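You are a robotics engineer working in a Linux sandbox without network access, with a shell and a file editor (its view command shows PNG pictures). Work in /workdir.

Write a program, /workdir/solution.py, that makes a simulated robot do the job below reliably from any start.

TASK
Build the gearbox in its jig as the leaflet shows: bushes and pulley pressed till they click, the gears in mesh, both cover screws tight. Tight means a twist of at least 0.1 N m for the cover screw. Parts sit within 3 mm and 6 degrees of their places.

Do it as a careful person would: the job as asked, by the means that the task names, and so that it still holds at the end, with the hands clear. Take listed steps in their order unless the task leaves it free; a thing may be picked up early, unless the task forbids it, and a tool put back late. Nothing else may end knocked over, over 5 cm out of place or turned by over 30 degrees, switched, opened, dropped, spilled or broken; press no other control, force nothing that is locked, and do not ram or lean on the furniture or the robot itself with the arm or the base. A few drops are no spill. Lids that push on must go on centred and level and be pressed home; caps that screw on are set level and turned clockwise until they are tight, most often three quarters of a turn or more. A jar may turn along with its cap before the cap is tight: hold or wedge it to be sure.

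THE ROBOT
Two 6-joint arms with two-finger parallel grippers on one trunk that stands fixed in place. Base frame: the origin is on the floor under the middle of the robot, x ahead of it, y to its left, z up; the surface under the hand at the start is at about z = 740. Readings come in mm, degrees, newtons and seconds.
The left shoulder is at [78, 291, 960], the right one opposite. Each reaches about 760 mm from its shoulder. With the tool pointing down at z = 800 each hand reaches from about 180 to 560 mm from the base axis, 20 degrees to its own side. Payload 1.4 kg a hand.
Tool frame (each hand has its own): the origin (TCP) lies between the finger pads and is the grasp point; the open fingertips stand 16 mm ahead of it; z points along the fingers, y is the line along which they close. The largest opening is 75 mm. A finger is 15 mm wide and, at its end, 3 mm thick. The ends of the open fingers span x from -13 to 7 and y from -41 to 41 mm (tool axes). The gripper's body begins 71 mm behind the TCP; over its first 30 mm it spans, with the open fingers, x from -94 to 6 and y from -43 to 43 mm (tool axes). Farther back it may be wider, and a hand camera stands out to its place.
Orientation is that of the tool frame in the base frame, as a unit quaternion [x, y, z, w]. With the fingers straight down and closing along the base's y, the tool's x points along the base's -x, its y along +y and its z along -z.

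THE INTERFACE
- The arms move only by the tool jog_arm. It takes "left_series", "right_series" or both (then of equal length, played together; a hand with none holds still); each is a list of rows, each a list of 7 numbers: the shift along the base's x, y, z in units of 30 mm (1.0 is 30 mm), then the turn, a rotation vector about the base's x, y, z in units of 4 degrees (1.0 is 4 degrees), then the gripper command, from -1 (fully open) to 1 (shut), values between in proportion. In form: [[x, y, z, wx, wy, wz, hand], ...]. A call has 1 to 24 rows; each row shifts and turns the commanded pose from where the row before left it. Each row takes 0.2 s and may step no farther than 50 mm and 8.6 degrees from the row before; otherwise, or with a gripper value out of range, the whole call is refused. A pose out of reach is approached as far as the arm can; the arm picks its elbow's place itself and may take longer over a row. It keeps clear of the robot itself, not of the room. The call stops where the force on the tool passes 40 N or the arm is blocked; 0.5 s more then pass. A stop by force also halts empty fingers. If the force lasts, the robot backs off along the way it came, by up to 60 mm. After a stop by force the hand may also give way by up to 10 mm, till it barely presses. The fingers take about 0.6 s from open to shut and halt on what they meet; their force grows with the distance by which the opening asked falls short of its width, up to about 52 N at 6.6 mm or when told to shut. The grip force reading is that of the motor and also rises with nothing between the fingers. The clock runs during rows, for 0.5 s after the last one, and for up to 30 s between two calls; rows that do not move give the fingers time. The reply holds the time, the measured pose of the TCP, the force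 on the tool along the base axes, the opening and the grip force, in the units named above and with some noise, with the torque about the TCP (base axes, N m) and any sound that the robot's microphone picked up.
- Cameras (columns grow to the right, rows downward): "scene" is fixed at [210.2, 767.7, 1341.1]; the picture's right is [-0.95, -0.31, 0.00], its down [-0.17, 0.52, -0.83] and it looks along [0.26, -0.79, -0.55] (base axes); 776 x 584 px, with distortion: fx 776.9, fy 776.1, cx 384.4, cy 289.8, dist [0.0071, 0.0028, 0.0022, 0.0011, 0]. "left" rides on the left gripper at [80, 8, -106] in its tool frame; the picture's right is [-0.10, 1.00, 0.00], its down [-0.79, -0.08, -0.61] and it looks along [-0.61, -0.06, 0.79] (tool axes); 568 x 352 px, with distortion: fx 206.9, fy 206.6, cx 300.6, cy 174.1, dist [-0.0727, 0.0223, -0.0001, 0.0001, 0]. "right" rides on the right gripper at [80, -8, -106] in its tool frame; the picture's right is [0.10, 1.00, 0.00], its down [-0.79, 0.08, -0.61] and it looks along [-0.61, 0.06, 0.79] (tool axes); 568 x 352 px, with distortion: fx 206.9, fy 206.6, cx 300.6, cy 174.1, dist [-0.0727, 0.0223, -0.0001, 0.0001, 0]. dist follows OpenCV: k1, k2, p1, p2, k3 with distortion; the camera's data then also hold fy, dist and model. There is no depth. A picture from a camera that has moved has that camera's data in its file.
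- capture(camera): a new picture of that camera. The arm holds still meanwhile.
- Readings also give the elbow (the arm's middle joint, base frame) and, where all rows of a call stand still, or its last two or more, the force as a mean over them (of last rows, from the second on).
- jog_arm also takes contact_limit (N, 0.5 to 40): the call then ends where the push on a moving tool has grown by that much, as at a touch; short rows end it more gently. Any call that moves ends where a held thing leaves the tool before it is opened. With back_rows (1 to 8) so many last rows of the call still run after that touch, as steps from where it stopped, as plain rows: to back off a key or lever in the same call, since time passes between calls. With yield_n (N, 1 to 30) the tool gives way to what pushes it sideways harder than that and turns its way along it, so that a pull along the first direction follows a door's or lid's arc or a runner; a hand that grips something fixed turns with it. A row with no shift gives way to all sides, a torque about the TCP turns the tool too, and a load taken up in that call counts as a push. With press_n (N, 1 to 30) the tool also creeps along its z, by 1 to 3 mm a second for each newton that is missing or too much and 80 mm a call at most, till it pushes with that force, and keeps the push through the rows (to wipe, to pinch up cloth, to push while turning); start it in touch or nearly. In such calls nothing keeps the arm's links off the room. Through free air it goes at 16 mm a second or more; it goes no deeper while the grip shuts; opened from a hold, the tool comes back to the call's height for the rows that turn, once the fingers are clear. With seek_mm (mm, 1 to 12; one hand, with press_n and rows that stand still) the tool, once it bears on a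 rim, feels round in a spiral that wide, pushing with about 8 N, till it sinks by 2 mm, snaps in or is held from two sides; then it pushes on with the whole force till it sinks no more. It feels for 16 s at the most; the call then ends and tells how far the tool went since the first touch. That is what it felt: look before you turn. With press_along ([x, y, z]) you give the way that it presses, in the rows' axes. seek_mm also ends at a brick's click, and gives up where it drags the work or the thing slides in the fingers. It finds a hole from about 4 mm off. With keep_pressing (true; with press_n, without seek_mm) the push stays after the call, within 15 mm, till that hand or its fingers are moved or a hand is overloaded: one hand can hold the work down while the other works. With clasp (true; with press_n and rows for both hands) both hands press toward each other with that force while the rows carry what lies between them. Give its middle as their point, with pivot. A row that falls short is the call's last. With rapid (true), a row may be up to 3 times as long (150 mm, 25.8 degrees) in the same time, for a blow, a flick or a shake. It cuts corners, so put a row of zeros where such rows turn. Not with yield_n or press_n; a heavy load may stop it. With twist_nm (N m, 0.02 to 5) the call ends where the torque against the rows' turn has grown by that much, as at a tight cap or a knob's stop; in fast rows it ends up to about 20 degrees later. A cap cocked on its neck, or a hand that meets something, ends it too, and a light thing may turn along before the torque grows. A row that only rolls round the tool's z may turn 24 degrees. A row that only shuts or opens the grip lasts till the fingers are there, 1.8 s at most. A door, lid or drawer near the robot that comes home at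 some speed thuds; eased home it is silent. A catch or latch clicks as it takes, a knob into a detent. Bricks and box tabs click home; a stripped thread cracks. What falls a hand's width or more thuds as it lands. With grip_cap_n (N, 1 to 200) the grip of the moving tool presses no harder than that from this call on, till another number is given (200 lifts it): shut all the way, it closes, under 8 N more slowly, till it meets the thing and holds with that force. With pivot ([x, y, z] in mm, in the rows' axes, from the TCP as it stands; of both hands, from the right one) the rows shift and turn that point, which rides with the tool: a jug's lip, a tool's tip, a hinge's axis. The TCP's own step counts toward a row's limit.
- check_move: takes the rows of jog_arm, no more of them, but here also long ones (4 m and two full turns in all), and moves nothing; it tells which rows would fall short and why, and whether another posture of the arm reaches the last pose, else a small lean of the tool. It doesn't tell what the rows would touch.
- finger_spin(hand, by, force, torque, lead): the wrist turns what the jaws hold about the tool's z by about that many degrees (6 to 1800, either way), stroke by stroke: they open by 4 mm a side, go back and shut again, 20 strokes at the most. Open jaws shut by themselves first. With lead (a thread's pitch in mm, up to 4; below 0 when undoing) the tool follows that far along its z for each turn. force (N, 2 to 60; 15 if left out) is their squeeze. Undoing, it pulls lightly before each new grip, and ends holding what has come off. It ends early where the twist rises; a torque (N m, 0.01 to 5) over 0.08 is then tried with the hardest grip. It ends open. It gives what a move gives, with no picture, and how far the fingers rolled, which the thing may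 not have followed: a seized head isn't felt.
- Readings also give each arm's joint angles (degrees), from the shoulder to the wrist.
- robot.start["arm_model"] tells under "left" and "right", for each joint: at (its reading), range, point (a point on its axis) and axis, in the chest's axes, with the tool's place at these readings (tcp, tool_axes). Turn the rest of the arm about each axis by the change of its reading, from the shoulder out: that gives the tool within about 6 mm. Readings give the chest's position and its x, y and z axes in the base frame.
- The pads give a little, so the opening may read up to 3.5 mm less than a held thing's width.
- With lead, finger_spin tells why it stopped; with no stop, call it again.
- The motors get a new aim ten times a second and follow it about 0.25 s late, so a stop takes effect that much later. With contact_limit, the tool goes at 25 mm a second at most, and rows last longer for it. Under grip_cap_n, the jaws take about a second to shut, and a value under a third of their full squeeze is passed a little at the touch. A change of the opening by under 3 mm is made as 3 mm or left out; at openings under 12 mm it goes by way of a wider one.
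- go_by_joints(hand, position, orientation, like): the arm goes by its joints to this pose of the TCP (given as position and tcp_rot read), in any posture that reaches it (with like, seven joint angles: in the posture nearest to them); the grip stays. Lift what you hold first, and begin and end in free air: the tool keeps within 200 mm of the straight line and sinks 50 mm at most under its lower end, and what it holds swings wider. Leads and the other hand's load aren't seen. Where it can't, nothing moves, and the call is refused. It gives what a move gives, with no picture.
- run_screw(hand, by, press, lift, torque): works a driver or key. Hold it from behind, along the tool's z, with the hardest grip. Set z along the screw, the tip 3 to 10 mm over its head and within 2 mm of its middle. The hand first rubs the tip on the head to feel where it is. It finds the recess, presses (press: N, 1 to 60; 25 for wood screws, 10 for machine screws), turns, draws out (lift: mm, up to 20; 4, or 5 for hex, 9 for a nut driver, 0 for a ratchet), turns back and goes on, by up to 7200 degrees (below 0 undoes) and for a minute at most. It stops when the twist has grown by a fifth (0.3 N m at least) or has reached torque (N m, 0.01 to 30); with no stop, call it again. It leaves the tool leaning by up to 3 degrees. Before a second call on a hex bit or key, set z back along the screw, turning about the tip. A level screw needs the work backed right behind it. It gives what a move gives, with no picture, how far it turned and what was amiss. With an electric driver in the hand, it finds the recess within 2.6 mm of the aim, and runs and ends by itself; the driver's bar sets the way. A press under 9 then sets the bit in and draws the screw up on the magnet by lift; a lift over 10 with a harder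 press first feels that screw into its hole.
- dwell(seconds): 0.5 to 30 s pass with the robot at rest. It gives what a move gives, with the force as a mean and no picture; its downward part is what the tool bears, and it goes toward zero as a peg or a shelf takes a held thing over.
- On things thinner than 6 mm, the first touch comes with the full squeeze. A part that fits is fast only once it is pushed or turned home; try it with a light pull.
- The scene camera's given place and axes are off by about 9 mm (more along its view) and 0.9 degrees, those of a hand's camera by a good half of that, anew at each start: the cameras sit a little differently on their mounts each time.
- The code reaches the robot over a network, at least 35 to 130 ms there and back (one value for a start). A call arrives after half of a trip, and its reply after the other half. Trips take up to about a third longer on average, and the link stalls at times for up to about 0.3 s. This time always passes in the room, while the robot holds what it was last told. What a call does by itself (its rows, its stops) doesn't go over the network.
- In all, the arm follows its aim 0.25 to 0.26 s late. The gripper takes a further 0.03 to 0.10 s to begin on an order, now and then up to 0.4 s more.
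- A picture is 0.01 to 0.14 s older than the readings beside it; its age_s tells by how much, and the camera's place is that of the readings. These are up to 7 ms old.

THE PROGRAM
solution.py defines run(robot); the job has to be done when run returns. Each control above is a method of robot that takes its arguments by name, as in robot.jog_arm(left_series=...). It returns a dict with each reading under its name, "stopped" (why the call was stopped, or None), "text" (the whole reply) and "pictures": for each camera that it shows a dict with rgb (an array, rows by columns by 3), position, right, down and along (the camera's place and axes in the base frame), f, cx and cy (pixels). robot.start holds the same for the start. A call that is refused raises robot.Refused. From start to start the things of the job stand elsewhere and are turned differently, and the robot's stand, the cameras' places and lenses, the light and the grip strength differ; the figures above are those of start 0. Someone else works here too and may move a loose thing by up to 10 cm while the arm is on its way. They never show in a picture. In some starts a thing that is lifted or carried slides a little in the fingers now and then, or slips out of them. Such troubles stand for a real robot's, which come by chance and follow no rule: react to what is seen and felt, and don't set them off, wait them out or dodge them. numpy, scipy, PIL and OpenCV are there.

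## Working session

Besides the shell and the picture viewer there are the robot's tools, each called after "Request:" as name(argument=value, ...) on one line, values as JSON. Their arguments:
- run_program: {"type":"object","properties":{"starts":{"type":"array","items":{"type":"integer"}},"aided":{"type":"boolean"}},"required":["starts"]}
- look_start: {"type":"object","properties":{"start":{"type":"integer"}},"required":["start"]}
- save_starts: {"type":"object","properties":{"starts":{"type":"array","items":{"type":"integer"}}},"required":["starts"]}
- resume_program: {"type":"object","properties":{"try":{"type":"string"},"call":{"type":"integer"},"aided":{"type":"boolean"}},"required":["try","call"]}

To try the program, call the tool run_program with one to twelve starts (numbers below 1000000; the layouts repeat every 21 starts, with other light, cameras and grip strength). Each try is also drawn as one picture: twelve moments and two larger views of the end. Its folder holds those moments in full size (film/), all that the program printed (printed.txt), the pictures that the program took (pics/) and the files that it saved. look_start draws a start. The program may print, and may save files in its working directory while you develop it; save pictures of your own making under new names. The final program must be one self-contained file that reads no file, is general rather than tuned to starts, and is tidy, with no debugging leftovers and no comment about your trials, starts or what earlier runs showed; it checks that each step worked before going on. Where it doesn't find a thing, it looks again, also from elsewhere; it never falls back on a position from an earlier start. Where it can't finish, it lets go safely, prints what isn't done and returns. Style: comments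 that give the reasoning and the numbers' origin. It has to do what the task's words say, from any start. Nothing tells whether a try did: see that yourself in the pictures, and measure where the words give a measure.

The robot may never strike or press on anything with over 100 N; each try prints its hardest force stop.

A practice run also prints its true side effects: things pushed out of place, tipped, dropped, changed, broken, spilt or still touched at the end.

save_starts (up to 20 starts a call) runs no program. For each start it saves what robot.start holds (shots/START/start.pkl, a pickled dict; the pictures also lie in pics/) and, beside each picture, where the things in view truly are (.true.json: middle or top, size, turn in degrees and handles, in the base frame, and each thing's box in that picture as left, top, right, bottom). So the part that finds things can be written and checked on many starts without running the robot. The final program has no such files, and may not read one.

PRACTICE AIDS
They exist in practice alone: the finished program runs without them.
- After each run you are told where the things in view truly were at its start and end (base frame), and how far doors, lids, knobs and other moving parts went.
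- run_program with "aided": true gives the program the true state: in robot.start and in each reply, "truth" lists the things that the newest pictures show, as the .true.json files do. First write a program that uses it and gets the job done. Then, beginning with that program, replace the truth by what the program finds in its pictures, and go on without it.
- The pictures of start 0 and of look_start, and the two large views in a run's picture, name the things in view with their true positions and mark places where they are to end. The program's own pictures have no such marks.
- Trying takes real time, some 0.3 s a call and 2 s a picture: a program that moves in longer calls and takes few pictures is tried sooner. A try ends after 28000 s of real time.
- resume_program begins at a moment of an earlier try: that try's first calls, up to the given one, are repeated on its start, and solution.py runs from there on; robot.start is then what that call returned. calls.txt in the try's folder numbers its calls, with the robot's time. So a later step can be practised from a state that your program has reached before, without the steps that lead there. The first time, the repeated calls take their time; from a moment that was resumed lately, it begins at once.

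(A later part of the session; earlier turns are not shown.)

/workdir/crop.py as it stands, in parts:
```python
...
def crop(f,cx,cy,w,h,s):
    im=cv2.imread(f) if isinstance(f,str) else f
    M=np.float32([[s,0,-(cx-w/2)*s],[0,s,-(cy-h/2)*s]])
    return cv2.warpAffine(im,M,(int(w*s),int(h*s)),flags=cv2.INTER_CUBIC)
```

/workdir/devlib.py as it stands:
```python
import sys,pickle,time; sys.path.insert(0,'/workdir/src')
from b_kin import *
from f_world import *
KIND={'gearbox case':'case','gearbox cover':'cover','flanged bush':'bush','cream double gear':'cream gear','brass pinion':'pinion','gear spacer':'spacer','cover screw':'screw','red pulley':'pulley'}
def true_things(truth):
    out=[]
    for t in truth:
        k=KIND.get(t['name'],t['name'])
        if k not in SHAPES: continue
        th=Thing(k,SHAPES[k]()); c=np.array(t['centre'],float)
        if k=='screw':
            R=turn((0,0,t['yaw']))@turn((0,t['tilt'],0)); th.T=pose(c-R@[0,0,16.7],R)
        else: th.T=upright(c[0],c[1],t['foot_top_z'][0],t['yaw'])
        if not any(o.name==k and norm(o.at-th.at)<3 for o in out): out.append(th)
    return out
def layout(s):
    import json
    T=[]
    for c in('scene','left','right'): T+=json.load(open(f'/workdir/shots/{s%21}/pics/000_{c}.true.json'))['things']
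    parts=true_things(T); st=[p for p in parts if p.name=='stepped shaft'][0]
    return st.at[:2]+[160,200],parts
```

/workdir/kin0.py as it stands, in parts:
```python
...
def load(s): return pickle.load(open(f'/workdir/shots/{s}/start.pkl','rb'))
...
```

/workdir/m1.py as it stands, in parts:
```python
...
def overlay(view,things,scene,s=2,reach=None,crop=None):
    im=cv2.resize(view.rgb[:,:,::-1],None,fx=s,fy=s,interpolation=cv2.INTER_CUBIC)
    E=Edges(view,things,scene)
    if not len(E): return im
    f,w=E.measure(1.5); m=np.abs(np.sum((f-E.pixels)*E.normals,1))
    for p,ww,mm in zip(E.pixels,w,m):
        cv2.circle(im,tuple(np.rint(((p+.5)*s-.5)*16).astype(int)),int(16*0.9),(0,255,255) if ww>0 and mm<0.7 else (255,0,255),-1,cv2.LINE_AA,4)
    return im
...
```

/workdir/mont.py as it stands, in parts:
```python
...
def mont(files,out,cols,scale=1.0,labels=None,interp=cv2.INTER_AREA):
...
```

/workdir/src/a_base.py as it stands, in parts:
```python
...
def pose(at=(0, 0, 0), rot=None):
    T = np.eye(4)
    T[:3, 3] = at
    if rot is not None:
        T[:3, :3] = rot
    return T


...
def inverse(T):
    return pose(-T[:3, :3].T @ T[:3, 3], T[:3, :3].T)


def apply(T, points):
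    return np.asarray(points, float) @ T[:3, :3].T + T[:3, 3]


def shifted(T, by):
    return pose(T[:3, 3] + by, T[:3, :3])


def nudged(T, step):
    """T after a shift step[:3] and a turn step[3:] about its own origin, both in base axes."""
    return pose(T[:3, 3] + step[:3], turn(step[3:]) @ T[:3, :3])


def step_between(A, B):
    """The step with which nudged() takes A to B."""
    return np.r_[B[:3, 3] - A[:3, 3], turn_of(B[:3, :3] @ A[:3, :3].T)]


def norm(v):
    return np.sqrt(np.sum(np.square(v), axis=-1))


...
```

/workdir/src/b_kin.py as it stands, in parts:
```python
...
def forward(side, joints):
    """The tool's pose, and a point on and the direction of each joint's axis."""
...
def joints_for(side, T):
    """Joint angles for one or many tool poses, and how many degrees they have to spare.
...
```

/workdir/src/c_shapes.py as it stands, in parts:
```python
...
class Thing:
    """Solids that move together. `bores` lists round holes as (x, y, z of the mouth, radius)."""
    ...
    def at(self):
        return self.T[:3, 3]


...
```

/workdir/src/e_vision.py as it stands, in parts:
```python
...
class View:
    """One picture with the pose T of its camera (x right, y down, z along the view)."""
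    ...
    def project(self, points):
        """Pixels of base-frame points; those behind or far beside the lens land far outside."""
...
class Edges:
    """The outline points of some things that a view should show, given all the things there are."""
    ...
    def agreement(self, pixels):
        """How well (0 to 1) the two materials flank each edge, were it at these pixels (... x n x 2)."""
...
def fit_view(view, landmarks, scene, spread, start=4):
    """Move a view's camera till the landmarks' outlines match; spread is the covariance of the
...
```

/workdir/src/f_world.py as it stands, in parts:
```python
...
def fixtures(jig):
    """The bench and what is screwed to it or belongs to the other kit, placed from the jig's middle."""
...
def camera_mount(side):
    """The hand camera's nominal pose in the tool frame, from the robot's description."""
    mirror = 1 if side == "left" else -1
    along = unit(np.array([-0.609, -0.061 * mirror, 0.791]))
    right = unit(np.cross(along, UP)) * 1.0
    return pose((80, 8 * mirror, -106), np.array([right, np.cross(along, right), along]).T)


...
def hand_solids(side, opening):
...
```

```bash
cd /workdir; ls runs runs/007_start0 runs/007_start0/pics | head -60; cat mont.py crop.py m0.py kin0.py
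```

```text
runs:
003_start5
004_start0
005_start0
006_start0
007_start0
007_start1
007_start19
007_start5

runs/007_start0:
calls.txt
film
film.png
log.pkl
pics
printed.txt
solution.py

runs/007_start0/pics:
000_left.json
000_left.png
000_right.json
000_right.png
000_scene.json
000_scene.png
005_left.json
005_left.png
007_left.json
007_left.png
010_left.json
010_left.png
012_left.json
012_left.png
019_left.json
019_left.png
021_left.json
021_left.png
024_left.json
024_left.png
026_left.json
026_left.png
029_left.json
029_left.png
035_left.json
035_left.png
039_left.json
039_left.png
043_left.json
043_left.png
046_left.json
046_left.png
048_left.json
048_left.png
055_left.json
055_left.png
057_left.json
057_left.png
060_left.json
060_left.png
import cv2,sys,numpy as np
def mont(files,out,cols,scale=1.0,labels=None,interp=cv2.INTER_AREA):
    ims=[cv2.imread(f) if isinstance(f,str) else f for f in files]
    ims=[cv2.resize(i,None,fx=scale,fy=scale,interpolation=interp) for i in ims]
    h=max(i.shape[0] for i in ims);w=max(i.shape[1] for i in ims)
    rows=(len(ims)+cols-1)//cols
    M=np.zeros((rows*h,cols*w,3),np.uint8)
    for k,i in enumerate(ims):
        r,c=divmod(k,cols);M[r*h:r*h+i.shape[0],c*w:c*w+i.shape[1]]=i
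        if labels: cv2.putText(M,str(labels[k]),(c*w+5,r*h+18),cv2.FONT_HERSHEY_SIMPLEX,0.55,(0,255,255),2)
    cv2.imwrite(out,M)
import cv2,sys,numpy as np
from mont import mont
def crop(f,cx,cy,w,h,s):
    im=cv2.imread(f) if isinstance(f,str) else f
    M=np.float32([[s,0,-(cx-w/2)*s],[0,s,-(cy-h/2)*s]])
    return cv2.warpAffine(im,M,(int(w*s),int(h*s)),flags=cv2.INTER_CUBIC)
import numpy as np,cv2,json,pickle
from scipy.spatial.transform import Rotation as Rot
def loadpic(path):
    d=json.load(open(path.replace('.png','.json'))); d['rgb']=cv2.imread(path)[:,:,::-1].copy(); return d
def K(p): return np.array([[p['f'],0,p['cx']],[0,p['fy'],p['cy']],[0,0,1.]])
def pnp(p,pts):
    X=np.array([a for a,b in pts],float);u=np.array([b for a,b in pts],float)
    R=np.array([p['right'],p['down'],p['along']]);t=-R@np.array(p['position'])
    ok,r,t=cv2.solvePnP(X,u,K(p),np.array(p['dist'],float),cv2.Rodrigues(R)[0],t.reshape(3,1).copy(),True)
    R2=cv2.Rodrigues(r)[0];c=-R2.T@t.ravel()
    e=cv2.projectPoints(X,r,t,K(p),np.array(p['dist'],float))[0][:,0]-u
    print('pos',(c-p['position']).round(1),'rot',Rot.from_matrix(R2.T@R).as_rotvec(degrees=True).round(1),'rms',e.std().round(2))
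    return R2,c
def back(p,R,c,uv,z):
    x,y=cv2.undistortPoints(np.float64([[uv]]),K(p),np.array(p['dist'],float))[0,0]
    r=R.T@[x,y,1];return (c+r*(z-c[2])/r[2]).round(1)
if __name__=='__main__':
    p=loadpic('runs/005_start0/pics/002_left.png')
    f=lambda u,v:((u+.5)/1.7-.5,(v+.5)/1.7-.5)
    R,c=pnp(p,[((347,279,754),f(691,103)),((338,-68,754),f(189,122)),((534,-105,754),f(254,344)),((403,-34,749),f(273,207)),((415,25,766),f(338,224)),((584,177,754),f(542,375)),((612,-216,757),f(196,397))])
    for n,uv,z in [('jig',(289,303),748),('jig',(494,297),748),('jig',(499,378),748),('hole',(418,179),766),('hole',(605,182),766),('h',(468,174),750),('h',(511,175),750),('h',(555,176),750),('in',(427,142),766),('in',(599,143),766),('in',(595,217),766),('in',(433,215),766)]: print(n,back(p,R,c,f(*uv),z))
    p=loadpic('runs/005_start0/pics/004_left.png')
    f=lambda u,v:((u-966+.5)/1.7-.5,(v+.5)/1.7-.5)
    R,c=pnp(p,[((338,-68,754),f(1206,150)),((403,-34,749),f(1322,210)),((415,25,766),f(1399,194)),((584,177,754),f(1702,292)),((626,36,744),f(1546,380)),((457,132,744),f(1591,164)),((415,-160,790),f(1181,325))])
    for n,uv,z in [('jig',(1614,214),748),('jig',(1441,388),748),('bolt',(1606,229),749),('bolt',(1443,382),749),('blk',(1562,257),754),('blk',(1426,313),754),('blk',(1424,352),754),('blk',(1471,371),754),('hole',(1479,83),766)]: print(n,back(p,R,c,f(*uv),z))
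import pickle,numpy as np,json
from scipy.spatial.transform import Rotation as Rot
def load(s): return pickle.load(open(f'/workdir/shots/{s}/start.pkl','rb'))
class Arm:
    def __init__(s,start,side):
        m=start['arm_model'][side]; keep=[0,1,3,4,5,6]
        c=np.array(start['chest position'])
        s.at=np.array(m['at'])[keep]; s.rng=np.array(m['range'])[keep]
        s.pt=np.array(m['point'])[keep]+c; s.ax=np.array(m['axis'])[keep]; s.ax/=np.linalg.norm(s.ax,axis=1)[:,None]
        s.tcp=np.array(m['tcp'])+c; s.R=Rot.from_matrix(np.array(m['tool_axes']).T).as_matrix()
    def fk(s,q):
        R=np.eye(3);t=np.zeros(3);P=[];A=[]
        for i in range(6):
            P.append(R@s.pt[i]+t);A.append(R@s.ax[i])
            Ri=Rot.from_rotvec(s.ax[i]*np.radians(q[i]-s.at[i])).as_matrix()
            t=R@(s.pt[i]-Ri@s.pt[i])+t;R=R@Ri
        return R@s.tcp+t,R@s.R,np.array(P),np.array(A)
    def ik(s,p,R,q0=None,margin=0):
        q=s.at.copy() if q0 is None else np.array(q0,float)
        for it in range(60):
            pp,RR,P,A=s.fk(q)
            e=np.r_[p-pp,200*Rot.from_matrix(R@RR.T).as_rotvec()]
            if np.linalg.norm(e)<0.05: break
            J=np.vstack([np.cross(A,pp-P).T,200*A.T])
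            dq=np.degrees(np.linalg.solve(J.T@J+25*np.eye(6),J.T@e))
            dq*=min(1,20/np.abs(dq).max())
            q=np.clip(q+dq,s.rng[:,0]+margin,s.rng[:,1]-margin)
        return q,np.linalg.norm(e)
def ori(yaw,pitch):
    return (Rot.from_euler('z',yaw,degrees=True)*Rot.from_euler('y',180-pitch,degrees=True)).as_matrix()
```

View /workdir/start0/pics/000_scene.png

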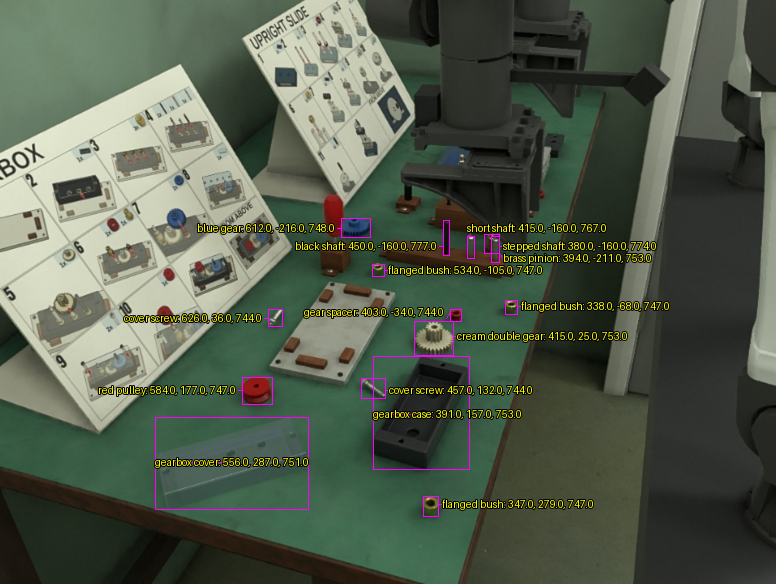

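```bash
cd /workdir
cat > cal1.py <<'E'
from devlib import *
from e_vision import *
from mont import mont
from m1 import overlay
def coarse(view,things,scene,rng=7):
    E=Edges(view,things,scene,5)
    if len(E)<10: return
    T0=view.T.copy();c=np.zeros(3)
    for stp,n in((1.0,rng),(0.35,3)):
        g=np.arange(-n,n+1)*stp;best=(-1,None)
        for w in itertools.product(g,g,g):
            if stp==1 and norm(np.array(w))>rng+.5: continue
            view.T=nudged(T0,np.r_[0,0,0,c+w]); sc=E.agreement(view.project(E.points)).sum()
            if sc>best[0]: best=(sc,c+w)
        c=best[1]
    view.T=nudged(T0,np.r_[0,0,0,c])
if __name__=='__main__':
  for s in sys.argv[1:]:
    log=pickle.load(open(f'runs/007_start{s}/log.pkl','rb'))
    jig=log[0]['jig'];F=fixtures(jig);parts=true_things(log[0]['truth'])
    if s=='1': [p for p in parts if p.name=='bush' and abs(p.at[0]-481)<2][0].T[:2,3]=(429,56)
    if s=='5': [p for p in parts if p.name=='blue gear'][0].T[:2,3]=(589,86)
    L=[F['jig'],F['rack'],F['holder']]+[p for p in parts if p.name not in('case','cover','screw','black shaft')]
    out=[];ims=[]
    for i,e in enumerate(log):
        if e['kind']!='cap': continue
        v=View(e['pic'],e['side']);M=camera_mount(v.side)
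        scene=lambda:list(F.values())+parts+[Thing('hand',hand_solids(v.side,e['opening']),v.T@inverse(M))]
        coarse(v,L,scene())
        C,n=fit_view(v,L,scene,np.diag([8,8,8,4,4,4.])**2,start=12)
        out.append((i,v.T,C,n));ims.append(overlay(v,L,scene(),1))
        print(s,i,v.side[0],n,step_between(v.given,v.T).round(1),np.sqrt(np.diag(C)).round(2)[[0,1,2,3]],step_between(M,inverse(e['read'])@v.given).round(1),flush=True)
    pickle.dump(out,open(f'cal_{s}.pkl','wb'))
    mont(ims[:27:3]+ims[27::3][:7],f'v/cal{s}.png',4,0.85)
E
(time python cal1.py 0 1 > v/c01.txt) 2>&1 & python cal1.py 19 5 > v/c02.txt; wait; head -60 v/c01.txt | awk 'NR%2==0'
```

```text
real	1m12.469s
user	1m11.235s
sys	0m0.387s
0 6 l 563 [-0.3  2.8 -3.8 -0.1  4.5  1.6] [0.15 0.07 0.13 0.04] [-0.4 -0.4  0.1 -0.1 -0.  -0.1]
0 10 l 568 [ 4.3 -2.9 -1.4 -1.   3.8  1.6] [0.29 0.13 0.27 0.04] [-0.7 -0.1 -0.1  0.  -0.1 -0. ]
0 18 l 361 [ 6.2 -2.  -2.1 -1.4  3.5  1.3] [0.28 0.22 0.44 0.05] [-0.6 -0.3 -0.1  0.1 -0.  -0.1]
0 22 l 659 [ 0.9  0.2 -3.1 -0.5  4.4  1.5] [0.21 0.12 0.19 0.04] [-0.5 -0.2 -0.2 -0.   0.   0. ]
0 30 l 279 [13.5  9.8 -3.8  0.3  1.8  1.9] [0.39 0.29 0.45 0.1 ] [-0.5 -0.6  0.   0.1 -0.1 -0.1]
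0 34 l 369 [15.8 11.3 -4.6  0.6  1.8  2.1] [0.17 0.16 0.2  0.05] [-0.6 -0.8 -0.1  0.  -0.1 -0.1]
0 38 l 555 [-0.1  1.7 -4.2 -0.2  4.5  1.6] [0.21 0.15 0.22 0.05] [-0.7  0.1 -0.2  0.   0.1  0. ]
0 46 l 379 [ 9.4 -0.3 -1.1 -1.   3.1  2. ] [0.42 0.3  0.3  0.06] [-0.5 -0.5 -0.5 -0.  -0.  -0. ]
0 50 l 424 [ 6.4 -3.6  0.  -1.4  3.4  2. ] [0.44 0.27 0.4  0.05] [-0.4 -0.4 -0.2 -0.1 -0.  -0. ]
0 58 l 473 [-3.1 -3.5 -5.  -1.   4.7  0.8] [0.52 0.36 0.39 0.05] [-0.6 -0.  -0.1  0.  -0.   0. ]
0 62 l 358 [11.4  2.3 -2.2 -0.3  2.7  2.1] [0.33 0.42 0.31 0.07] [-0.3 -0.1 -0.1  0.1 -0.1  0. ]
0 66 l 382 [-2.9 -5.8 -3.7 -1.7  4.3  1.4] [0.73 0.37 0.62 0.07] [-0.7  0.2 -0.2  0.   0.1 -0. ]
0 74 l 365 [ 6.9  2.1 -4.9 -0.9  3.6  0.5] [0.26 0.21 0.29 0.04] [-0.  -0.1 -0.2  0.1 -0.1 -0. ]
0 79 r 468 [-0.3 -3.4  0.3  1.6  0.2  0. ] [0.49 0.35 0.17 0.08] [ 0.7 -0.1 -0.   0.  -0.   0.2]
0 83 r 441 [ 0.4 -3.4  0.3  1.7  0.4 -0.1] [0.25 0.2  0.16 0.05] [ 0.5  0.1 -0.1  0.  -0.1  0.3]
0 91 r 518 [-6.2 -5.2  1.6  1.1 -0.5  1.2] [0.35 0.24 0.34 0.05] [-0.6 -0.4 -0.1  0.   0.   0.2]
0 95 r 627 [-6.8 -1.8  4.9  1.6 -0.6  0.4] [0.45 0.33 0.29 0.06] [-1.6  0.1 -0.2  0.  -0.   0.2]
0 99 r 467 [-4.3 -6.   2.4  0.7 -0.3  1.3] [0.09 0.09 0.17 0.04] [-0.3 -1.  -0.8 -0.  -0.1  0.2]
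0 107 r 650 [-8.3 -4.5  1.4  0.6 -0.1  1.5] [0.11 0.17 0.16 0.03] [-0.7 -0.8  0.4  0.  -0.   0.2]
0 111 r 228 [-3.  -8.7  0.4  0.6 -0.6  1.4] [0.49 0.41 0.35 0.1 ] [-0.1 -1.1 -0.6  0.  -0.   0.1]
0 119 r 324 [ 3.7 -5.3  0.1  2.  -1.  -0.4] [0.19 0.14 0.19 0.06] [ 0.3  0.1 -0.9  0.1 -0.   0.2]
0 123 r 467 [-4.8 -5.1  3.5  1.3 -0.6  0.5] [0.26 0.19 0.36 0.05] [-0.5 -0.8 -0.1 -0.  -0.1  0.2]
0 127 r 599 [-7.  -4.9  2.1  0.5  0.   1.1] [0.07 0.08 0.12 0.02] [-0.8 -0.6 -0.1  0.1 -0.1  0.2]
0 135 r 630 [-7.6  1.5  3.5  1.1  0.7  0.2] [0.28 0.33 0.33 0.05] [-1.3  0.1  0.4 -0.  -0.1  0.3]
0 139 r 679 [-6.   1.9  4.3  1.3  0.5  0. ] [0.2  0.22 0.21 0.04] [-1.6  0.3 -0.1 -0.   0.   0.3]
0 147 r 444 [-4.2 -4.5  1.8  1.5 -0.5  0.5] [0.46 0.2  0.24 0.05] [-0.5 -0.9 -0.3 -0.1 -0.   0.3]
0 151 r 245 [-6.5 -6.1  2.4  0.7 -0.7  0. ] [0.61 0.61 0.74 0.15] [ 0.4 -0.3 -0.5  0.1 -0.1  0.2]
1 6 l 546 [ -7.4 -12.5  -1.9  -2.1   2.7   4.3] [0.23 0.16 0.25 0.04] [-0.4  0.1 -0.  -0.  -0.1 -0.2]
1 10 l 281 [ 17.2   1.1 -10.4   1.   -0.6   5.5] [0.3  0.48 0.44 0.12] [ 0.4  0.1  0.2 -0.  -0.  -0.1]
1 18 l 492 [ -0.8 -13.1  -1.8  -3.2   2.2   3.2] [0.2  0.21 0.24 0.03] [-0.  -0.1  0.2  0.  -0.  -0.1]
```

```bash
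cd /workdir; cat > cal2.py <<'E'
from devlib import *
from e_vision import View
np.set_printoptions(linewidth=200,suppress=True,precision=2)
def data(s):
    log=pickle.load(open(f'runs/007_start{s}/log.pkl','rb'));cal=pickle.load(open(f'cal_{s}.pkl','rb'))
    D={'left':[],'right':[]}
    for i,T,C,n in cal:
        e=log[i];m=log[i-1];p=e['pic']
        G=pose(p['position'],Rotation.from_matrix(np.array([p['right'],p['down'],p['along']]).T).as_matrix())
        D[e['side']].append(dict(i=i,T=T,C=C,n=n,G=G,read=e['read'],cmd=m['cmd'],before=m['before'],prev=m['prev'],q=np.array(m['reply'][e['side']+'_joint angles']),f=m['reply'][e['side']+'_force'],tq=m['reply'][e['side']+'_ft_torque'],tag=e['tag']))
    return D
if __name__=='__main__':
    D=data(0)
    for side in SIDES:
        for d in D[side][:12]:
            qg=joints_for(side,d['G']@inverse(camera_mount(side)))[0];qr=joints_for(side,d['read'])[0]
            print(side[0],d['q'],qr,qg-qr,joints_for(side,d['cmd'])[0]-qr)
E
python cal2.py
```

```text
l [ 12.7  23.5   0.  112.4  19.5 103.6  28. ] [-12.68  23.51 112.3   19.64  13.58  27.98] [-0.04 -0.02 -0.01 -0.1   0.05  0.05] [-0.29  0.31  0.1  -0.2   0.5   0.29]
l [ 22.1  60.2   0.   58.4  32.4  75.7 -24.5] [-22.05  60.21  58.37  32.44 -14.41 -24.56] [-0.06  0.03 -0.1   0.03  0.08  0.11] [ 0.05  0.12  0.61 -0.31 -0.15 -0.21]
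l [25.5 36.2  0.  80.2 60.  91.4 26.1] [-25.47  36.14  80.26  59.95   1.39  26.11] [-0.    0.12 -0.31  0.13  0.05 -0.03] [ 0.01 -0.19 -0.39  0.68  0.36 -0.03]
l [14.5 49.7  0.  66.9 42.9 90.9  2.5] [-14.48  49.7   66.85  42.98   0.97   2.52] [-0.    0.08 -0.24  0.08 -0.02  0.03] [ 0.03  0.39  0.09 -0.59 -0.14 -0.31]
l [14.3 48.9  0.  68.7 42.5 90.9  2.3] [-14.33  48.92  68.74  42.58   0.94   2.39] [-0.02  0.02 -0.24  0.09  0.03  0.01] [-0.06 -0.69  0.12 -0.24 -0.13 -0.24]
l [ 13.6  33.4   0.   96.2  22.5 100.2  18.2] [-13.66  33.35  96.35  22.35  10.21  18.22] [ 0.01  0.05 -0.18  0.09 -0.05  0.06] [ 0.11 -0.42  0.23 -0.28  0.26  0.34]
l [  7.2  12.8   0.  121.2   6.1  80.9 -10.9] [ -7.21  12.77 121.28   6.1   -9.17 -10.97] [-0.01 -0.03 -0.08  0.06  0.01  0.11] [ 0.09 -0.5   0.55 -0.76 -0.34  0.04]
l [ 19.8  37.9   0.   86.2  26.8  79.9 -17.7] [-19.73  37.91  86.3   26.76 -10.14 -17.67] [-0.06  0.04 -0.14  0.13  0.06  0.  ] [-0.22  0.53 -1.05  1.16  0.1  -0.2 ]
l [ 38.1  43.5   0.   85.8  59.6 128.4 104.3] [-38.12  43.49  85.82  59.63  38.43 104.4 ] [ 0.02 -0.06 -0.07  0.    0.04 -0.06] [-0.11 -0.04  0.27  0.23  0.42  0.37]
l [ 37.   43.2   0.   88.   57.6 128.6 103.1] [-36.97  43.16  88.16  57.55  38.63 103.14] [ 0.04 -0.   -0.09  0.    0.09 -0.01] [ 0.11 -0.56  0.3  -0.32  0.43 -0.11]
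l [ 27.6  67.3   0.   34.6  68.4  83.9 -32. ] [-27.63  67.44  34.34  68.55  -6.01 -31.95] [-0.02  0.02 -0.09 -0.02 -0.04  0.04] [ 0.15  0.28 -0.69  0.24 -0.26 -0.24]
l [ 40.1  55.4   0.   64.4  69.7 126.8 104.8] [-40.09  55.33  64.65  69.55  36.78 104.79] [ 0.04  0.09 -0.29  0.17  0.08  0.04] [-0.14 -0.09 -0.53  0.51  0.38  0.55]
r [ 43.6  52.    0.   52.4  75.7  92.8 -80.3] [43.58 51.9  52.7  75.55 -2.83 80.31] [-0.09  0.17 -0.32  0.14  0.   -0.14] [ 0.14  0.41 -0.31  0.27 -0.25  0.07]
r [ 45.2  46.    0.   80.   38.9  80.2 -31.7] [45.19 45.93 80.22 38.76  9.74 31.69] [-0.16  0.09 -0.24  0.13  0.07 -0.08] [ 0.13 -0.87  0.85 -0.92  0.37 -0.25]
r [ 47.5  44.4   0.   84.4  53.3  96.6 -73.6] [47.49 44.4  84.52 53.2  -6.61 73.61] [-0.08  0.04 -0.14  0.07  0.05 -0.22] [ 0.17 -0.48  0.32 -0.03 -0.04  0.22]
r [28.2 33.3  0.  82.6 36.7 88.4 -3.5] [28.17 33.36 82.5  36.79  1.62  3.46] [-0.15  0.02 -0.11 -0.01  0.03 -0.05] [-0.08 -0.36 -0.3   0.04  0.12 -0.19]
r [27.1 32.7  0.  82.6 37.1 88.1 -4.1] [27.08 32.62 82.73 36.98  1.97  4.11] [-0.11  0.12 -0.29  0.17  0.   -0.14] [-0.2  -0.3  -0.07  0.11  0.33  0.22]
r [27.6 46.8  0.  75.5 48.8 94.5 29.1] [ 27.56  46.93  75.39  48.88  -4.49 -29.06] [-0.16 -0.07 -0.01 -0.05 -0.03 -0.08] [ 0.03  0.14 -0.39  0.57 -0.29 -0.15]
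r [20.5 55.9  0.  40.4 83.  90.4 47.4] [ 20.46  55.79  40.65  82.83  -0.35 -47.39] [-0.16  0.39 -0.79  0.38 -0.04 -0.03] [ 0.21  0.11  0.22  0.13  0.06 -0.6 ]
r [41.9 49.9  0.  53.  65.7 91.   5.4] [41.91 49.82 53.14 65.58 -1.02 -5.48] [-0.19  0.08 -0.24  0.12  0.01 -0.01] [ 0.17 -0.46 -0.06 -0.25 -0.14  0.14]
r [ 38.9  24.5   0.  126.3  -7.4  82.  -10.4] [ 38.91  24.52 126.36  -7.42   7.83  10.33] [-0.24 -0.16 -0.02  0.13  0.19  0.02] [-0.1  -0.37 -0.2   0.07  0.26  0.24]
r [ 39.4  22.7   0.  129.2  -8.6  82.1 -10. ] [ 39.42  22.73 129.13  -8.56   7.89   9.95] [-0.15 -0.03 -0.02 -0.02  0.05 -0.04] [ 0.18 -0.51  0.03  0.05 -0.28 -0.02]
r [ 38.5  37.4   0.  102.2   0.9 109.1  22.3] [ 38.57  37.35 102.2    0.91 -19.13 -22.26] [-0.2  -0.03 -0.01 -0.04  0.12 -0.05] [ 0.04  0.63 -0.69  0.43 -0.53 -0.18]
r [ 34.1  20.1   0.  122.8  -4.2 113.6  23.9] [ 34.08  20.02 122.86  -4.09 -23.58 -23.99] [-0.18 -0.03 -0.01 -0.1   0.06  0.01] [-0.46 -0.57  0.58 -0.69  0.03 -0.02]
```

View /workdir/v/cal1.png

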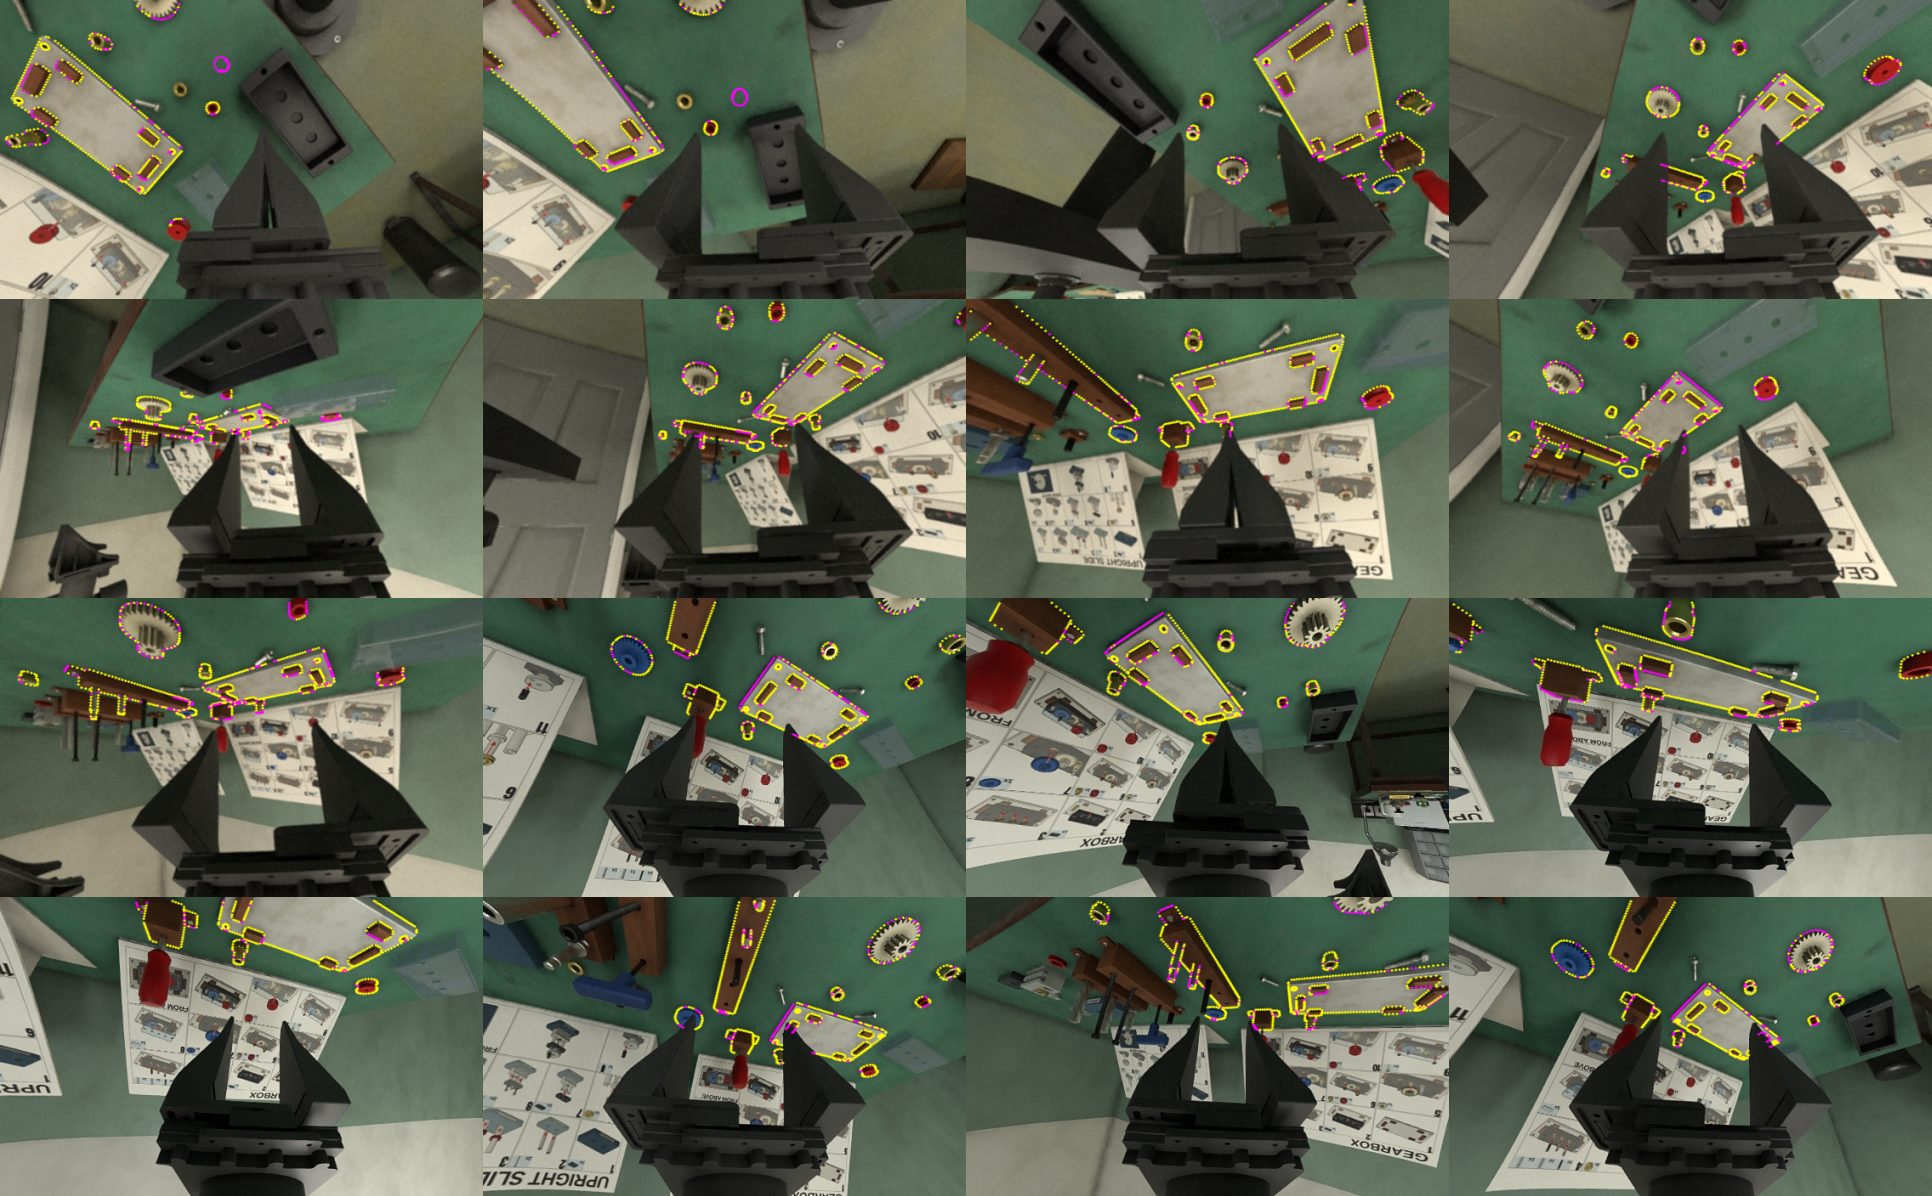

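```bash
cd /workdir; cat > cal3.py <<'E'
from cal2 import *
from scipy.optimize import least_squares
def grav(side,q):
    T,P,A=forward(side,q)
    ms=[(2,(P[1]+P[2])/2,1.5),(3,(P[2]+P[3])/2,1.0),(4,(P[3]+P[4])/2,0.4),(6,apply(T,[-44,0,-105]),0.9),(6,apply(T,[60,0,-120]),0.08)]
    return np.array([sum(m*9.81e-3*np.cross(c-P[j],[0,0,-1])@A[j] for k,c,m in ms if k>j) for j in range(6)])
def fit(side,ds,terms,show=True):
    M=camera_mount(side)
    for d in ds:
        d['qg']=joints_for(side,d['G']@inverse(M))[0]; d['g']=grav(side,d['qg'])
        qc=joints_for(side,d['cmd'])[0]; qr=joints_for(side,d['read'])[0]
        d['lag']=qc-qr; d['dir']=np.sign(qr-joints_for(side,d['before'])[0])
        d['W']=np.linalg.cholesky(np.linalg.inv(d['C']+np.diag([.3,.3,.3,.05,.05,.05])**2)).T
    sig={'off':np.full(6,2.),'grav':np.array([.01,.5,.5,2,2,2]),'dir':np.full(6,.3),'lag':np.full(6,.5),'mount':np.array([5,5,5,1,1,1.]),'sin':np.full(6,1.),'cos':np.full(6,1.),'base':np.array([5,5,5,1,1,1.]),'scale':np.full(6,.02)}
    def model(x,d):
        X=dict(zip(terms,x.reshape(-1,6)));z=np.zeros(6)
        q=d['qg']+X.get('off',z)+X.get('grav',z)*d['g']+X.get('dir',z)*d['dir']+X.get('lag',z)*d['lag']+X.get('sin',z)*np.sin(np.radians(d['qg']))+X.get('cos',z)*np.cos(np.radians(d['qg']))+X.get('scale',z)*d['qg']
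        T=forward(side,q)[0]@nudged(M,X.get('mount',z))
        if 'base' in X: T=shifted(nudged(pose(),X['base'])@shifted(T,-BASES[side]),BASES[side])
        return T
    pr=np.concatenate([sig[t] for t in terms])
    f=lambda x:np.r_[np.concatenate([d['W']@step_between(model(x,d),d['T']) for d in ds]),x/pr]
    r=least_squares(f,np.zeros(len(pr)),loss='soft_l1',f_scale=2)
    E=np.array([step_between(model(r.x,d)@inverse(M),d['T']@inverse(M)) for d in ds])
    print(side,terms,'cost %.0f'%r.cost,'tcp rms',np.sqrt(np.median(E**2,0))*1.48)
    if show:
        sd=np.sqrt(np.diag(np.linalg.inv(r.jac.T@r.jac))).reshape(-1,6)
        for t,v,s in zip(terms,r.x.reshape(-1,6),sd): print('   ',t,v,s)
    return r.x,E
if __name__=='__main__':
  for s in(0,1,19,5):
    D=data(s);print('start',s)
    for side in SIDES:
        ds=[d for d in D[side] if d['n']>200]
        for terms in(['off','mount'],['off','mount','grav']): fit(side,ds,terms,False)
        fit(side,ds,['off','mount','grav','dir'],s in(0,1))
        fit(side,ds,['off','mount','grav','dir','scale'],False)
        fit(side,ds,['off','mount','grav','dir','base'],False)
E
python cal3.py
```

```text
start 0
left ['off', 'mount'] cost 784 tcp rms [2.07 2.44 1.36 0.21 0.18 0.18]
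left ['off', 'mount', 'grav'] cost 659 tcp rms [1.14 2.63 1.01 0.37 0.3  0.2 ]
left ['off', 'mount', 'grav', 'dir'] cost 543 tcp rms [0.92 2.26 1.22 0.27 0.34 0.15]
    off [ 1.26  2.53 -1.84  3.18 -0.96  1.2 ] [0.03 0.14 0.22 0.1  0.04 0.86]
    mount [-4.26 -4.12  3.92  0.72  0.35  0.02] [0.26 1.81 0.49 0.04 0.05 0.86]
    grav [-0.   -0.07 -0.07  0.35 -1.63 -0.05] [0.01 0.01 0.05 0.09 0.3  2.  ]
    dir [-0.19 -0.01  0.03  0.04 -0.18 -0.05] [0.01 0.02 0.02 0.02 0.02 0.02]
left ['off', 'mount', 'grav', 'dir', 'scale'] cost 408 tcp rms [0.65 1.45 1.13 0.18 0.18 0.11]
left ['off', 'mount', 'grav', 'dir', 'base'] cost 109 tcp rms [0.4  0.42 0.33 0.05 0.06 0.06]
right ['off', 'mount'] cost 524 tcp rms [1.52 1.14 1.18 0.13 0.21 0.3 ]
right ['off', 'mount', 'grav'] cost 456 tcp rms [1.1  1.01 0.7  0.25 0.19 0.32]
right ['off', 'mount', 'grav', 'dir'] cost 420 tcp rms [0.77 1.26 0.76 0.26 0.23 0.27]
    off [-0.34 -1.87  1.22 -1.14  1.54  0.62] [0.02 0.15 0.15 0.07 0.04 0.84]
    mount [ 4.06 -0.2  -3.55  0.23 -0.11 -0.16] [0.21 1.87 0.37 0.04 0.04 0.84]
    grav [ 0.    0.09  0.01  0.49  1.09 -0.03] [0.01 0.01 0.04 0.08 0.25 2.  ]
    dir [-0.09  0.01  0.02  0.03 -0.03 -0.04] [0.01 0.01 0.02 0.02 0.02 0.02]
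right ['off', 'mount', 'grav', 'dir', 'scale'] cost 385 tcp rms [0.84 1.08 0.76 0.19 0.19 0.25]
right ['off', 'mount', 'grav', 'dir', 'base'] cost 129 tcp rms [0.55 0.38 0.28 0.1  0.09 0.09]
start 1
left ['off', 'mount'] cost 365 tcp rms [0.81 1.11 0.83 0.13 0.22 0.3 ]
left ['off', 'mount', 'grav'] cost 306 tcp rms [0.86 0.85 0.71 0.12 0.11 0.27]
left ['off', 'mount', 'grav', 'dir'] cost 270 tcp rms [0.65 0.88 0.64 0.15 0.1  0.27]
    off [ 0.35 -0.81  0.31 -0.1   0.82  4.65] [0.02 0.14 0.2  0.06 0.03 0.94]
    mount [-3.49 -6.83  6.91  0.51 -0.13 -0.29] [0.16 1.98 0.35 0.03 0.04 0.94]
    grav [0.   0.06 0.04 0.49 0.73 0.35] [0.01 0.01 0.04 0.06 0.23 2.01]
    dir [-0.09 -0.03 -0.06 -0.03 -0.04  0.01] [0.01 0.01 0.02 0.02 0.02 0.02]
left ['off', 'mount', 'grav', 'dir', 'scale'] cost 256 tcp rms [0.55 0.85 0.54 0.15 0.09 0.29]
left ['off', 'mount', 'grav', 'dir', 'base'] cost 108 tcp rms [0.48 0.47 0.28 0.06 0.08 0.15]
right ['off', 'mount'] cost 751 tcp rms [0.64 2.5  1.95 0.21 0.22 0.19]
right ['off', 'mount', 'grav'] cost 642 tcp rms [0.61 2.5  1.03 0.25 0.07 0.16]
right ['off', 'mount', 'grav', 'dir'] cost 582 tcp rms [0.65 2.   0.76 0.26 0.08 0.13]
    off [-0.17  3.48 -5.06  4.25 -1.66  1.22] [0.03 0.14 0.35 0.08 0.04 0.85]
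    mount [-4.66 -2.19 -3.96 -0.45  0.15 -0.08] [0.27 1.79 0.38 0.04 0.05 0.85]
    grav [-0.   -0.09  0.29  0.43 -0.89 -0.11] [0.01 0.01 0.07 0.08 0.25 2.  ]
    dir [-0.13 -0.01  0.04  0.05 -0.12 -0.06] [0.01 0.01 0.03 0.03 0.02 0.02]
right ['off', 'mount', 'grav', 'dir', 'scale'] cost 491 tcp rms [0.5  1.32 0.64 0.23 0.11 0.2 ]
right ['off', 'mount', 'grav', 'dir', 'base'] cost 226 tcp rms [0.48 0.39 0.38 0.06 0.06 0.08]
start 19
left ['off', 'mount'] cost 1185 tcp rms [2.64 5.44 3.19 0.3  0.23 0.29]
left ['off', 'mount', 'grav'] cost 1025 tcp rms [0.84 6.02 1.9  0.43 0.17 0.24]
left ['off', 'mount', 'grav', 'dir'] cost 854 tcp rms [1.04 3.45 1.98 0.41 0.18 0.16]
left ['off', 'mount', 'grav', 'dir', 'scale'] cost 734 tcp rms [1.09 2.62 2.09 0.33 0.14 0.29]
left ['off', 'mount', 'grav', 'dir', 'base'] cost 98 tcp rms [0.41 0.49 0.62 0.08 0.05 0.07]
right ['off', 'mount'] cost 333 tcp rms [1.18 1.57 0.45 0.19 0.15 0.11]
right ['off', 'mount', 'grav'] cost 288 tcp rms [1.05 1.16 0.38 0.2  0.12 0.11]
right ['off', 'mount', 'grav', 'dir'] cost 205 tcp rms [0.71 0.62 0.38 0.15 0.11 0.14]
right ['off', 'mount', 'grav', 'dir', 'scale'] cost 184 tcp rms [0.46 0.54 0.46 0.16 0.11 0.16]
right ['off', 'mount', 'grav', 'dir', 'base'] cost 127 tcp rms [0.43 0.32 0.38 0.12 0.11 0.07]
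start 5
left ['off', 'mount'] cost 530 tcp rms [0.68 2.07 1.46 0.2  0.24 0.15]
left ['off', 'mount', 'grav'] cost 447 tcp rms [0.77 1.76 1.31 0.27 0.1  0.17]
left ['off', 'mount', 'grav', 'dir'] cost 362 tcp rms [0.55 1.38 1.1  0.25 0.15 0.19]
left ['off', 'mount', 'grav', 'dir', 'scale'] cost 319 tcp rms [0.58 1.26 0.9  0.19 0.13 0.09]
left ['off', 'mount', 'grav', 'dir', 'base'] cost 78 tcp rms [0.46 0.33 0.27 0.07 0.14 0.05]
right ['off', 'mount'] cost 421 tcp rms [1.32 1.3  0.81 0.16 0.13 0.17]
right ['off', 'mount', 'grav'] cost 346 tcp rms [0.87 1.16 0.37 0.17 0.17 0.16]
right ['off', 'mount', 'grav', 'dir'] cost 300 tcp rms [0.76 1.   0.34 0.19 0.17 0.08]
right ['off', 'mount', 'grav', 'dir', 'scale'] cost 282 tcp rms [0.97 0.97 0.33 0.15 0.17 0.07]
right ['off', 'mount', 'grav', 'dir', 'base'] cost 145 tcp rms [0.45 0.6  0.23 0.04 0.1  0.08]
```

```bash
cd /workdir; cat > t.py <<'E'
from cal3 import *
from kin0 import load
m=load(0)['arm_model']['left']
for k in m: print(k,m[k])
for s in(0,1,19,5):
    D=data(s)
    for side in SIDES:
        ds=[d for d in D[side] if d['n']>200]
        fit(side,ds,['off','mount','grav','dir','base'],True)
E
python t.py | cut -c1-420
```

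```text
at [26.87, 8.88, 0.0, 87.52, 83.19, 90.16, 26.76]
range [[-148.0, 173.0], [-88.0, 118.0], [0.0, 0.0], [2.0, 175.0], [-88.0, 88.0], [2.0, 178.0], [-118.0, 118.0]]
point [[60.0, 300.0, -40.9], [77.8, 290.9, 0.0], [77.8, 290.9, 0.0], [114.2, 272.5, 260.8], [337.3, 159.4, 293.2], [373.1, 141.4, 219.4], [338.1, 159.2, 183.9]]
axis [[0.0, 0.0, -1.0], [0.452, 0.892, 0.0], [0.0, 0.0, 0.0], [0.452, 0.892, 0.0], [0.452, 0.892, 0.0], [0.892, -0.452, 0.0071], [-0.0076, 0.0008, 1.0]]
slides [False, False, False, False, False, False, False]
tcp [295.1, 159.2, 52.5]
tool_axes [[-1.0, 0.0019, -0.0076], [0.0019, 1.0, -0.0008], [0.0076, -0.0008, -1.0]]
left ['off', 'mount', 'grav', 'dir', 'base'] cost 109 tcp rms [0.4  0.42 0.33 0.05 0.06 0.06]
    off [ 0.34  0.41  0.46  2.79 -1.24  1.86] [0.9  0.22 0.2  0.12 0.05 0.87]
    mount [-1.32 -4.3   5.31  0.33  0.11 -0.09] [0.26 1.86 0.45 0.04 0.04 0.87]
    grav [ 0.    0.05  0.01  0.54  0.77 -0.16] [0.01 0.01 0.04 0.07 0.23 2.  ]
    dir [-0.12 -0.04 -0.    0.01 -0.06 -0.03] [0.01 0.01 0.01 0.01 0.02 0.01]
    base [13.27  2.84 -1.26 -0.15 -1.13  0.09] [0.4  0.34 0.9  0.06 0.09 0.9 ]
right ['off', 'mount', 'grav', 'dir', 'base'] cost 129 tcp rms [0.55 0.38 0.28 0.1  0.09 0.09]
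    off [-0.4   0.77 -0.33 -1.01  2.03  0.6 ] [0.9  0.29 0.2  0.09 0.04 0.84]
    mount [ 2.65 -0.95 -5.64  0.12  0.03 -0.08] [0.22 1.85 0.37 0.03 0.03 0.84]
    grav [-0.    0.04  0.01  0.37  0.46 -0.05] [0.01 0.01 0.03 0.06 0.18 2.  ]
    dir [-0.11 -0.   -0.   -0.02 -0.07 -0.01] [0.01 0.01 0.02 0.02 0.02 0.01]
    base [-6.22 -1.53  0.06 -0.13 -1.06 -0.1 ] [0.34 0.41 0.83 0.07 0.09 0.9 ]
left ['off', 'mount', 'grav', 'dir', 'base'] cost 108 tcp rms [0.48 0.47 0.28 0.06 0.08 0.15]
    off [-0.02  0.46  0.27 -0.08  0.23  5.2 ] [0.9  0.29 0.21 0.1  0.05 0.95]
    mount [-3.54 -6.73  7.11  0.33  0.   -0.33] [0.21 1.99 0.43 0.03 0.03 0.95]
    grav [-0.    0.04  0.03  0.4   1.26  0.  ] [0.01 0.01 0.04 0.05 0.24 2.  ]
    dir [-0.08 -0.01  0.01  0.03 -0.04 -0.01] [0.01 0.01 0.02 0.02 0.02 0.01]
    base [ 1.12  3.17 -0.76  0.1  -1.29 -0.  ] [0.43 0.37 0.95 0.08 0.11 0.89]
right ['off', 'mount', 'grav', 'dir', 'base'] cost 226 tcp rms [0.48 0.39 0.38 0.06 0.06 0.08]
    off [ 0.46  0.51 -1.48  4.86 -1.4   0.57] [0.9  0.29 0.3  0.16 0.05 0.84]
    mount [-3.63 -1.53 -5.91 -0.03 -0.04  0.01] [0.28 1.77 0.47 0.04 0.04 0.84]
    grav [-0.    0.04  0.03  0.36  0.29  0.06] [0.01 0.01 0.06 0.06 0.24 2.  ]
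    dir [-0.13 -0.01 -0.09 -0.1  -0.08 -0.05] [0.01 0.01 0.03 0.03 0.02 0.01]
    base [ 13.27  -1.25 -10.18   0.23  -0.91   0.11] [0.48 0.33 1.34 0.07 0.1  0.9 ]
left ['off', 'mount', 'grav', 'dir', 'base'] cost 98 tcp rms [0.41 0.49 0.62 0.08 0.05 0.07]
    off [-0.15  0.99 -0.16  3.97 -0.25 -1.75] [0.9  0.22 0.2  0.12 0.05 0.86]
    mount [-1.04  2.34  2.71  0.25 -0.28  0.2 ] [0.26 1.86 0.46 0.04 0.04 0.86]
    grav [ 0.    0.04  0.03  0.43  0.87 -0.06] [0.01 0.01 0.04 0.06 0.2  2.  ]
    dir [-0.13 -0.01  0.02  0.01 -0.06 -0.02] [0.01 0.02 0.02 0.02 0.02 0.01]
    base [15.63  0.92 -3.65  0.26 -1.37 -0.04] [0.39 0.33 0.86 0.05 0.07 0.89]
right ['off', 'mount', 'grav', 'dir', 'base'] cost 127 tcp rms [0.43 0.32 0.38 0.12 0.11 0.07]
    off [ 0.28  0.78 -0.33  0.09 -1.22  0.39] [0.9  0.23 0.18 0.08 0.04 0.85]
    mount [-4.68 -2.55  0.21  0.31 -0.1   0.14] [0.25 1.76 0.44 0.03 0.03 0.85]
    grav [0.   0.02 0.1  0.47 0.86 0.11] [0.01 0.01 0.03 0.06 0.22 2.  ]
    dir [-0.12 -0.01  0.01 -0.   -0.11 -0.01] [0.01 0.01 0.02 0.02 0.02 0.01]
    base [ 1.01  2.06  1.41  0.29 -0.73  0.07] [0.37 0.36 0.71 0.09 0.1  0.9 ]
left ['off', 'mount', 'grav', 'dir', 'base'] cost 78 tcp rms [0.46 0.33 0.27 0.07 0.14 0.05]
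    off [-0.21  0.83  0.31  1.11  0.4  -0.19] [0.9  0.26 0.23 0.12 0.05 0.84]
    mount [ 1.17  2.5  -3.77  0.12 -0.08 -0.16] [0.25 1.84 0.39 0.03 0.03 0.84]
    grav [-0.    0.04  0.02  0.38  1.15 -0.01] [0.01 0.01 0.05 0.06 0.21 2.  ]
    dir [-0.12 -0.02 -0.   -0.02 -0.05 -0.04] [0.01 0.01 0.02 0.02 0.02 0.01]
    base [ 5.86  1.25 -1.66 -0.13 -1.44 -0.05] [0.4  0.34 0.97 0.07 0.09 0.9 ]
right ['off', 'mount', 'grav', 'dir', 'base'] cost 145 tcp rms [0.45 0.6  0.23 0.04 0.1  0.08]
    off [ 0.69  0.   -0.42 -1.82 -3.46  0.61] [0.9  0.25 0.21 0.13 0.04 0.87]
    mount [ 0.91  3.79 -8.78 -0.48  0.44 -0.47] [0.23 1.91 0.44 0.04 0.04 0.87]
    grav [-0.    0.04  0.08  0.22  0.81  0.07] [0.01 0.01 0.03 0.06 0.22 2.  ]
    dir [-0.08 -0.02 -0.    0.01 -0.06 -0.03] [0.01 0.01 0.01 0.02 0.02 0.02]
    base [-7.2   4.17  0.43  0.31 -0.29  0.17] [0.46 0.39 0.99 0.06 0.09 0.9 ]
```

```bash
cd /workdir
cat > t.py <<'E'
from crop import *
import pickle
ims=[]
log=pickle.load(open('runs/007_start0/log.pkl','rb'))
for side in('left','right'):
  for o in(75,40,0):
    c=[e for e in log if e['kind']=='cap' and e['side']==side and abs(e['opening']-o)<3]
    def sc(e):
        r=e['pic']['rgb'][140:230,220:380].astype(float);return (r[...,1]-r[...,0]>20).mean()+0.7*(r.mean(-1)>120).mean()
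    e=max(c,key=sc);print(e['opening'],e['pic']['cx'],e['pic']['cy'])
    im=(255*(e['pic']['rgb'][:,:,::-1]/255.)**0.6).astype(np.uint8)
    ims.append(crop(im,300,225,200,160,3.2))
mont(ims,'v/a.png',3)
E
python t.py
```

```text
74.7 300.6 174.1
40.0 300.6 174.1
0.0 300.6 174.1
75.0 300.6 174.1
40.0 300.6 174.1
0.0 300.6 174.1
```

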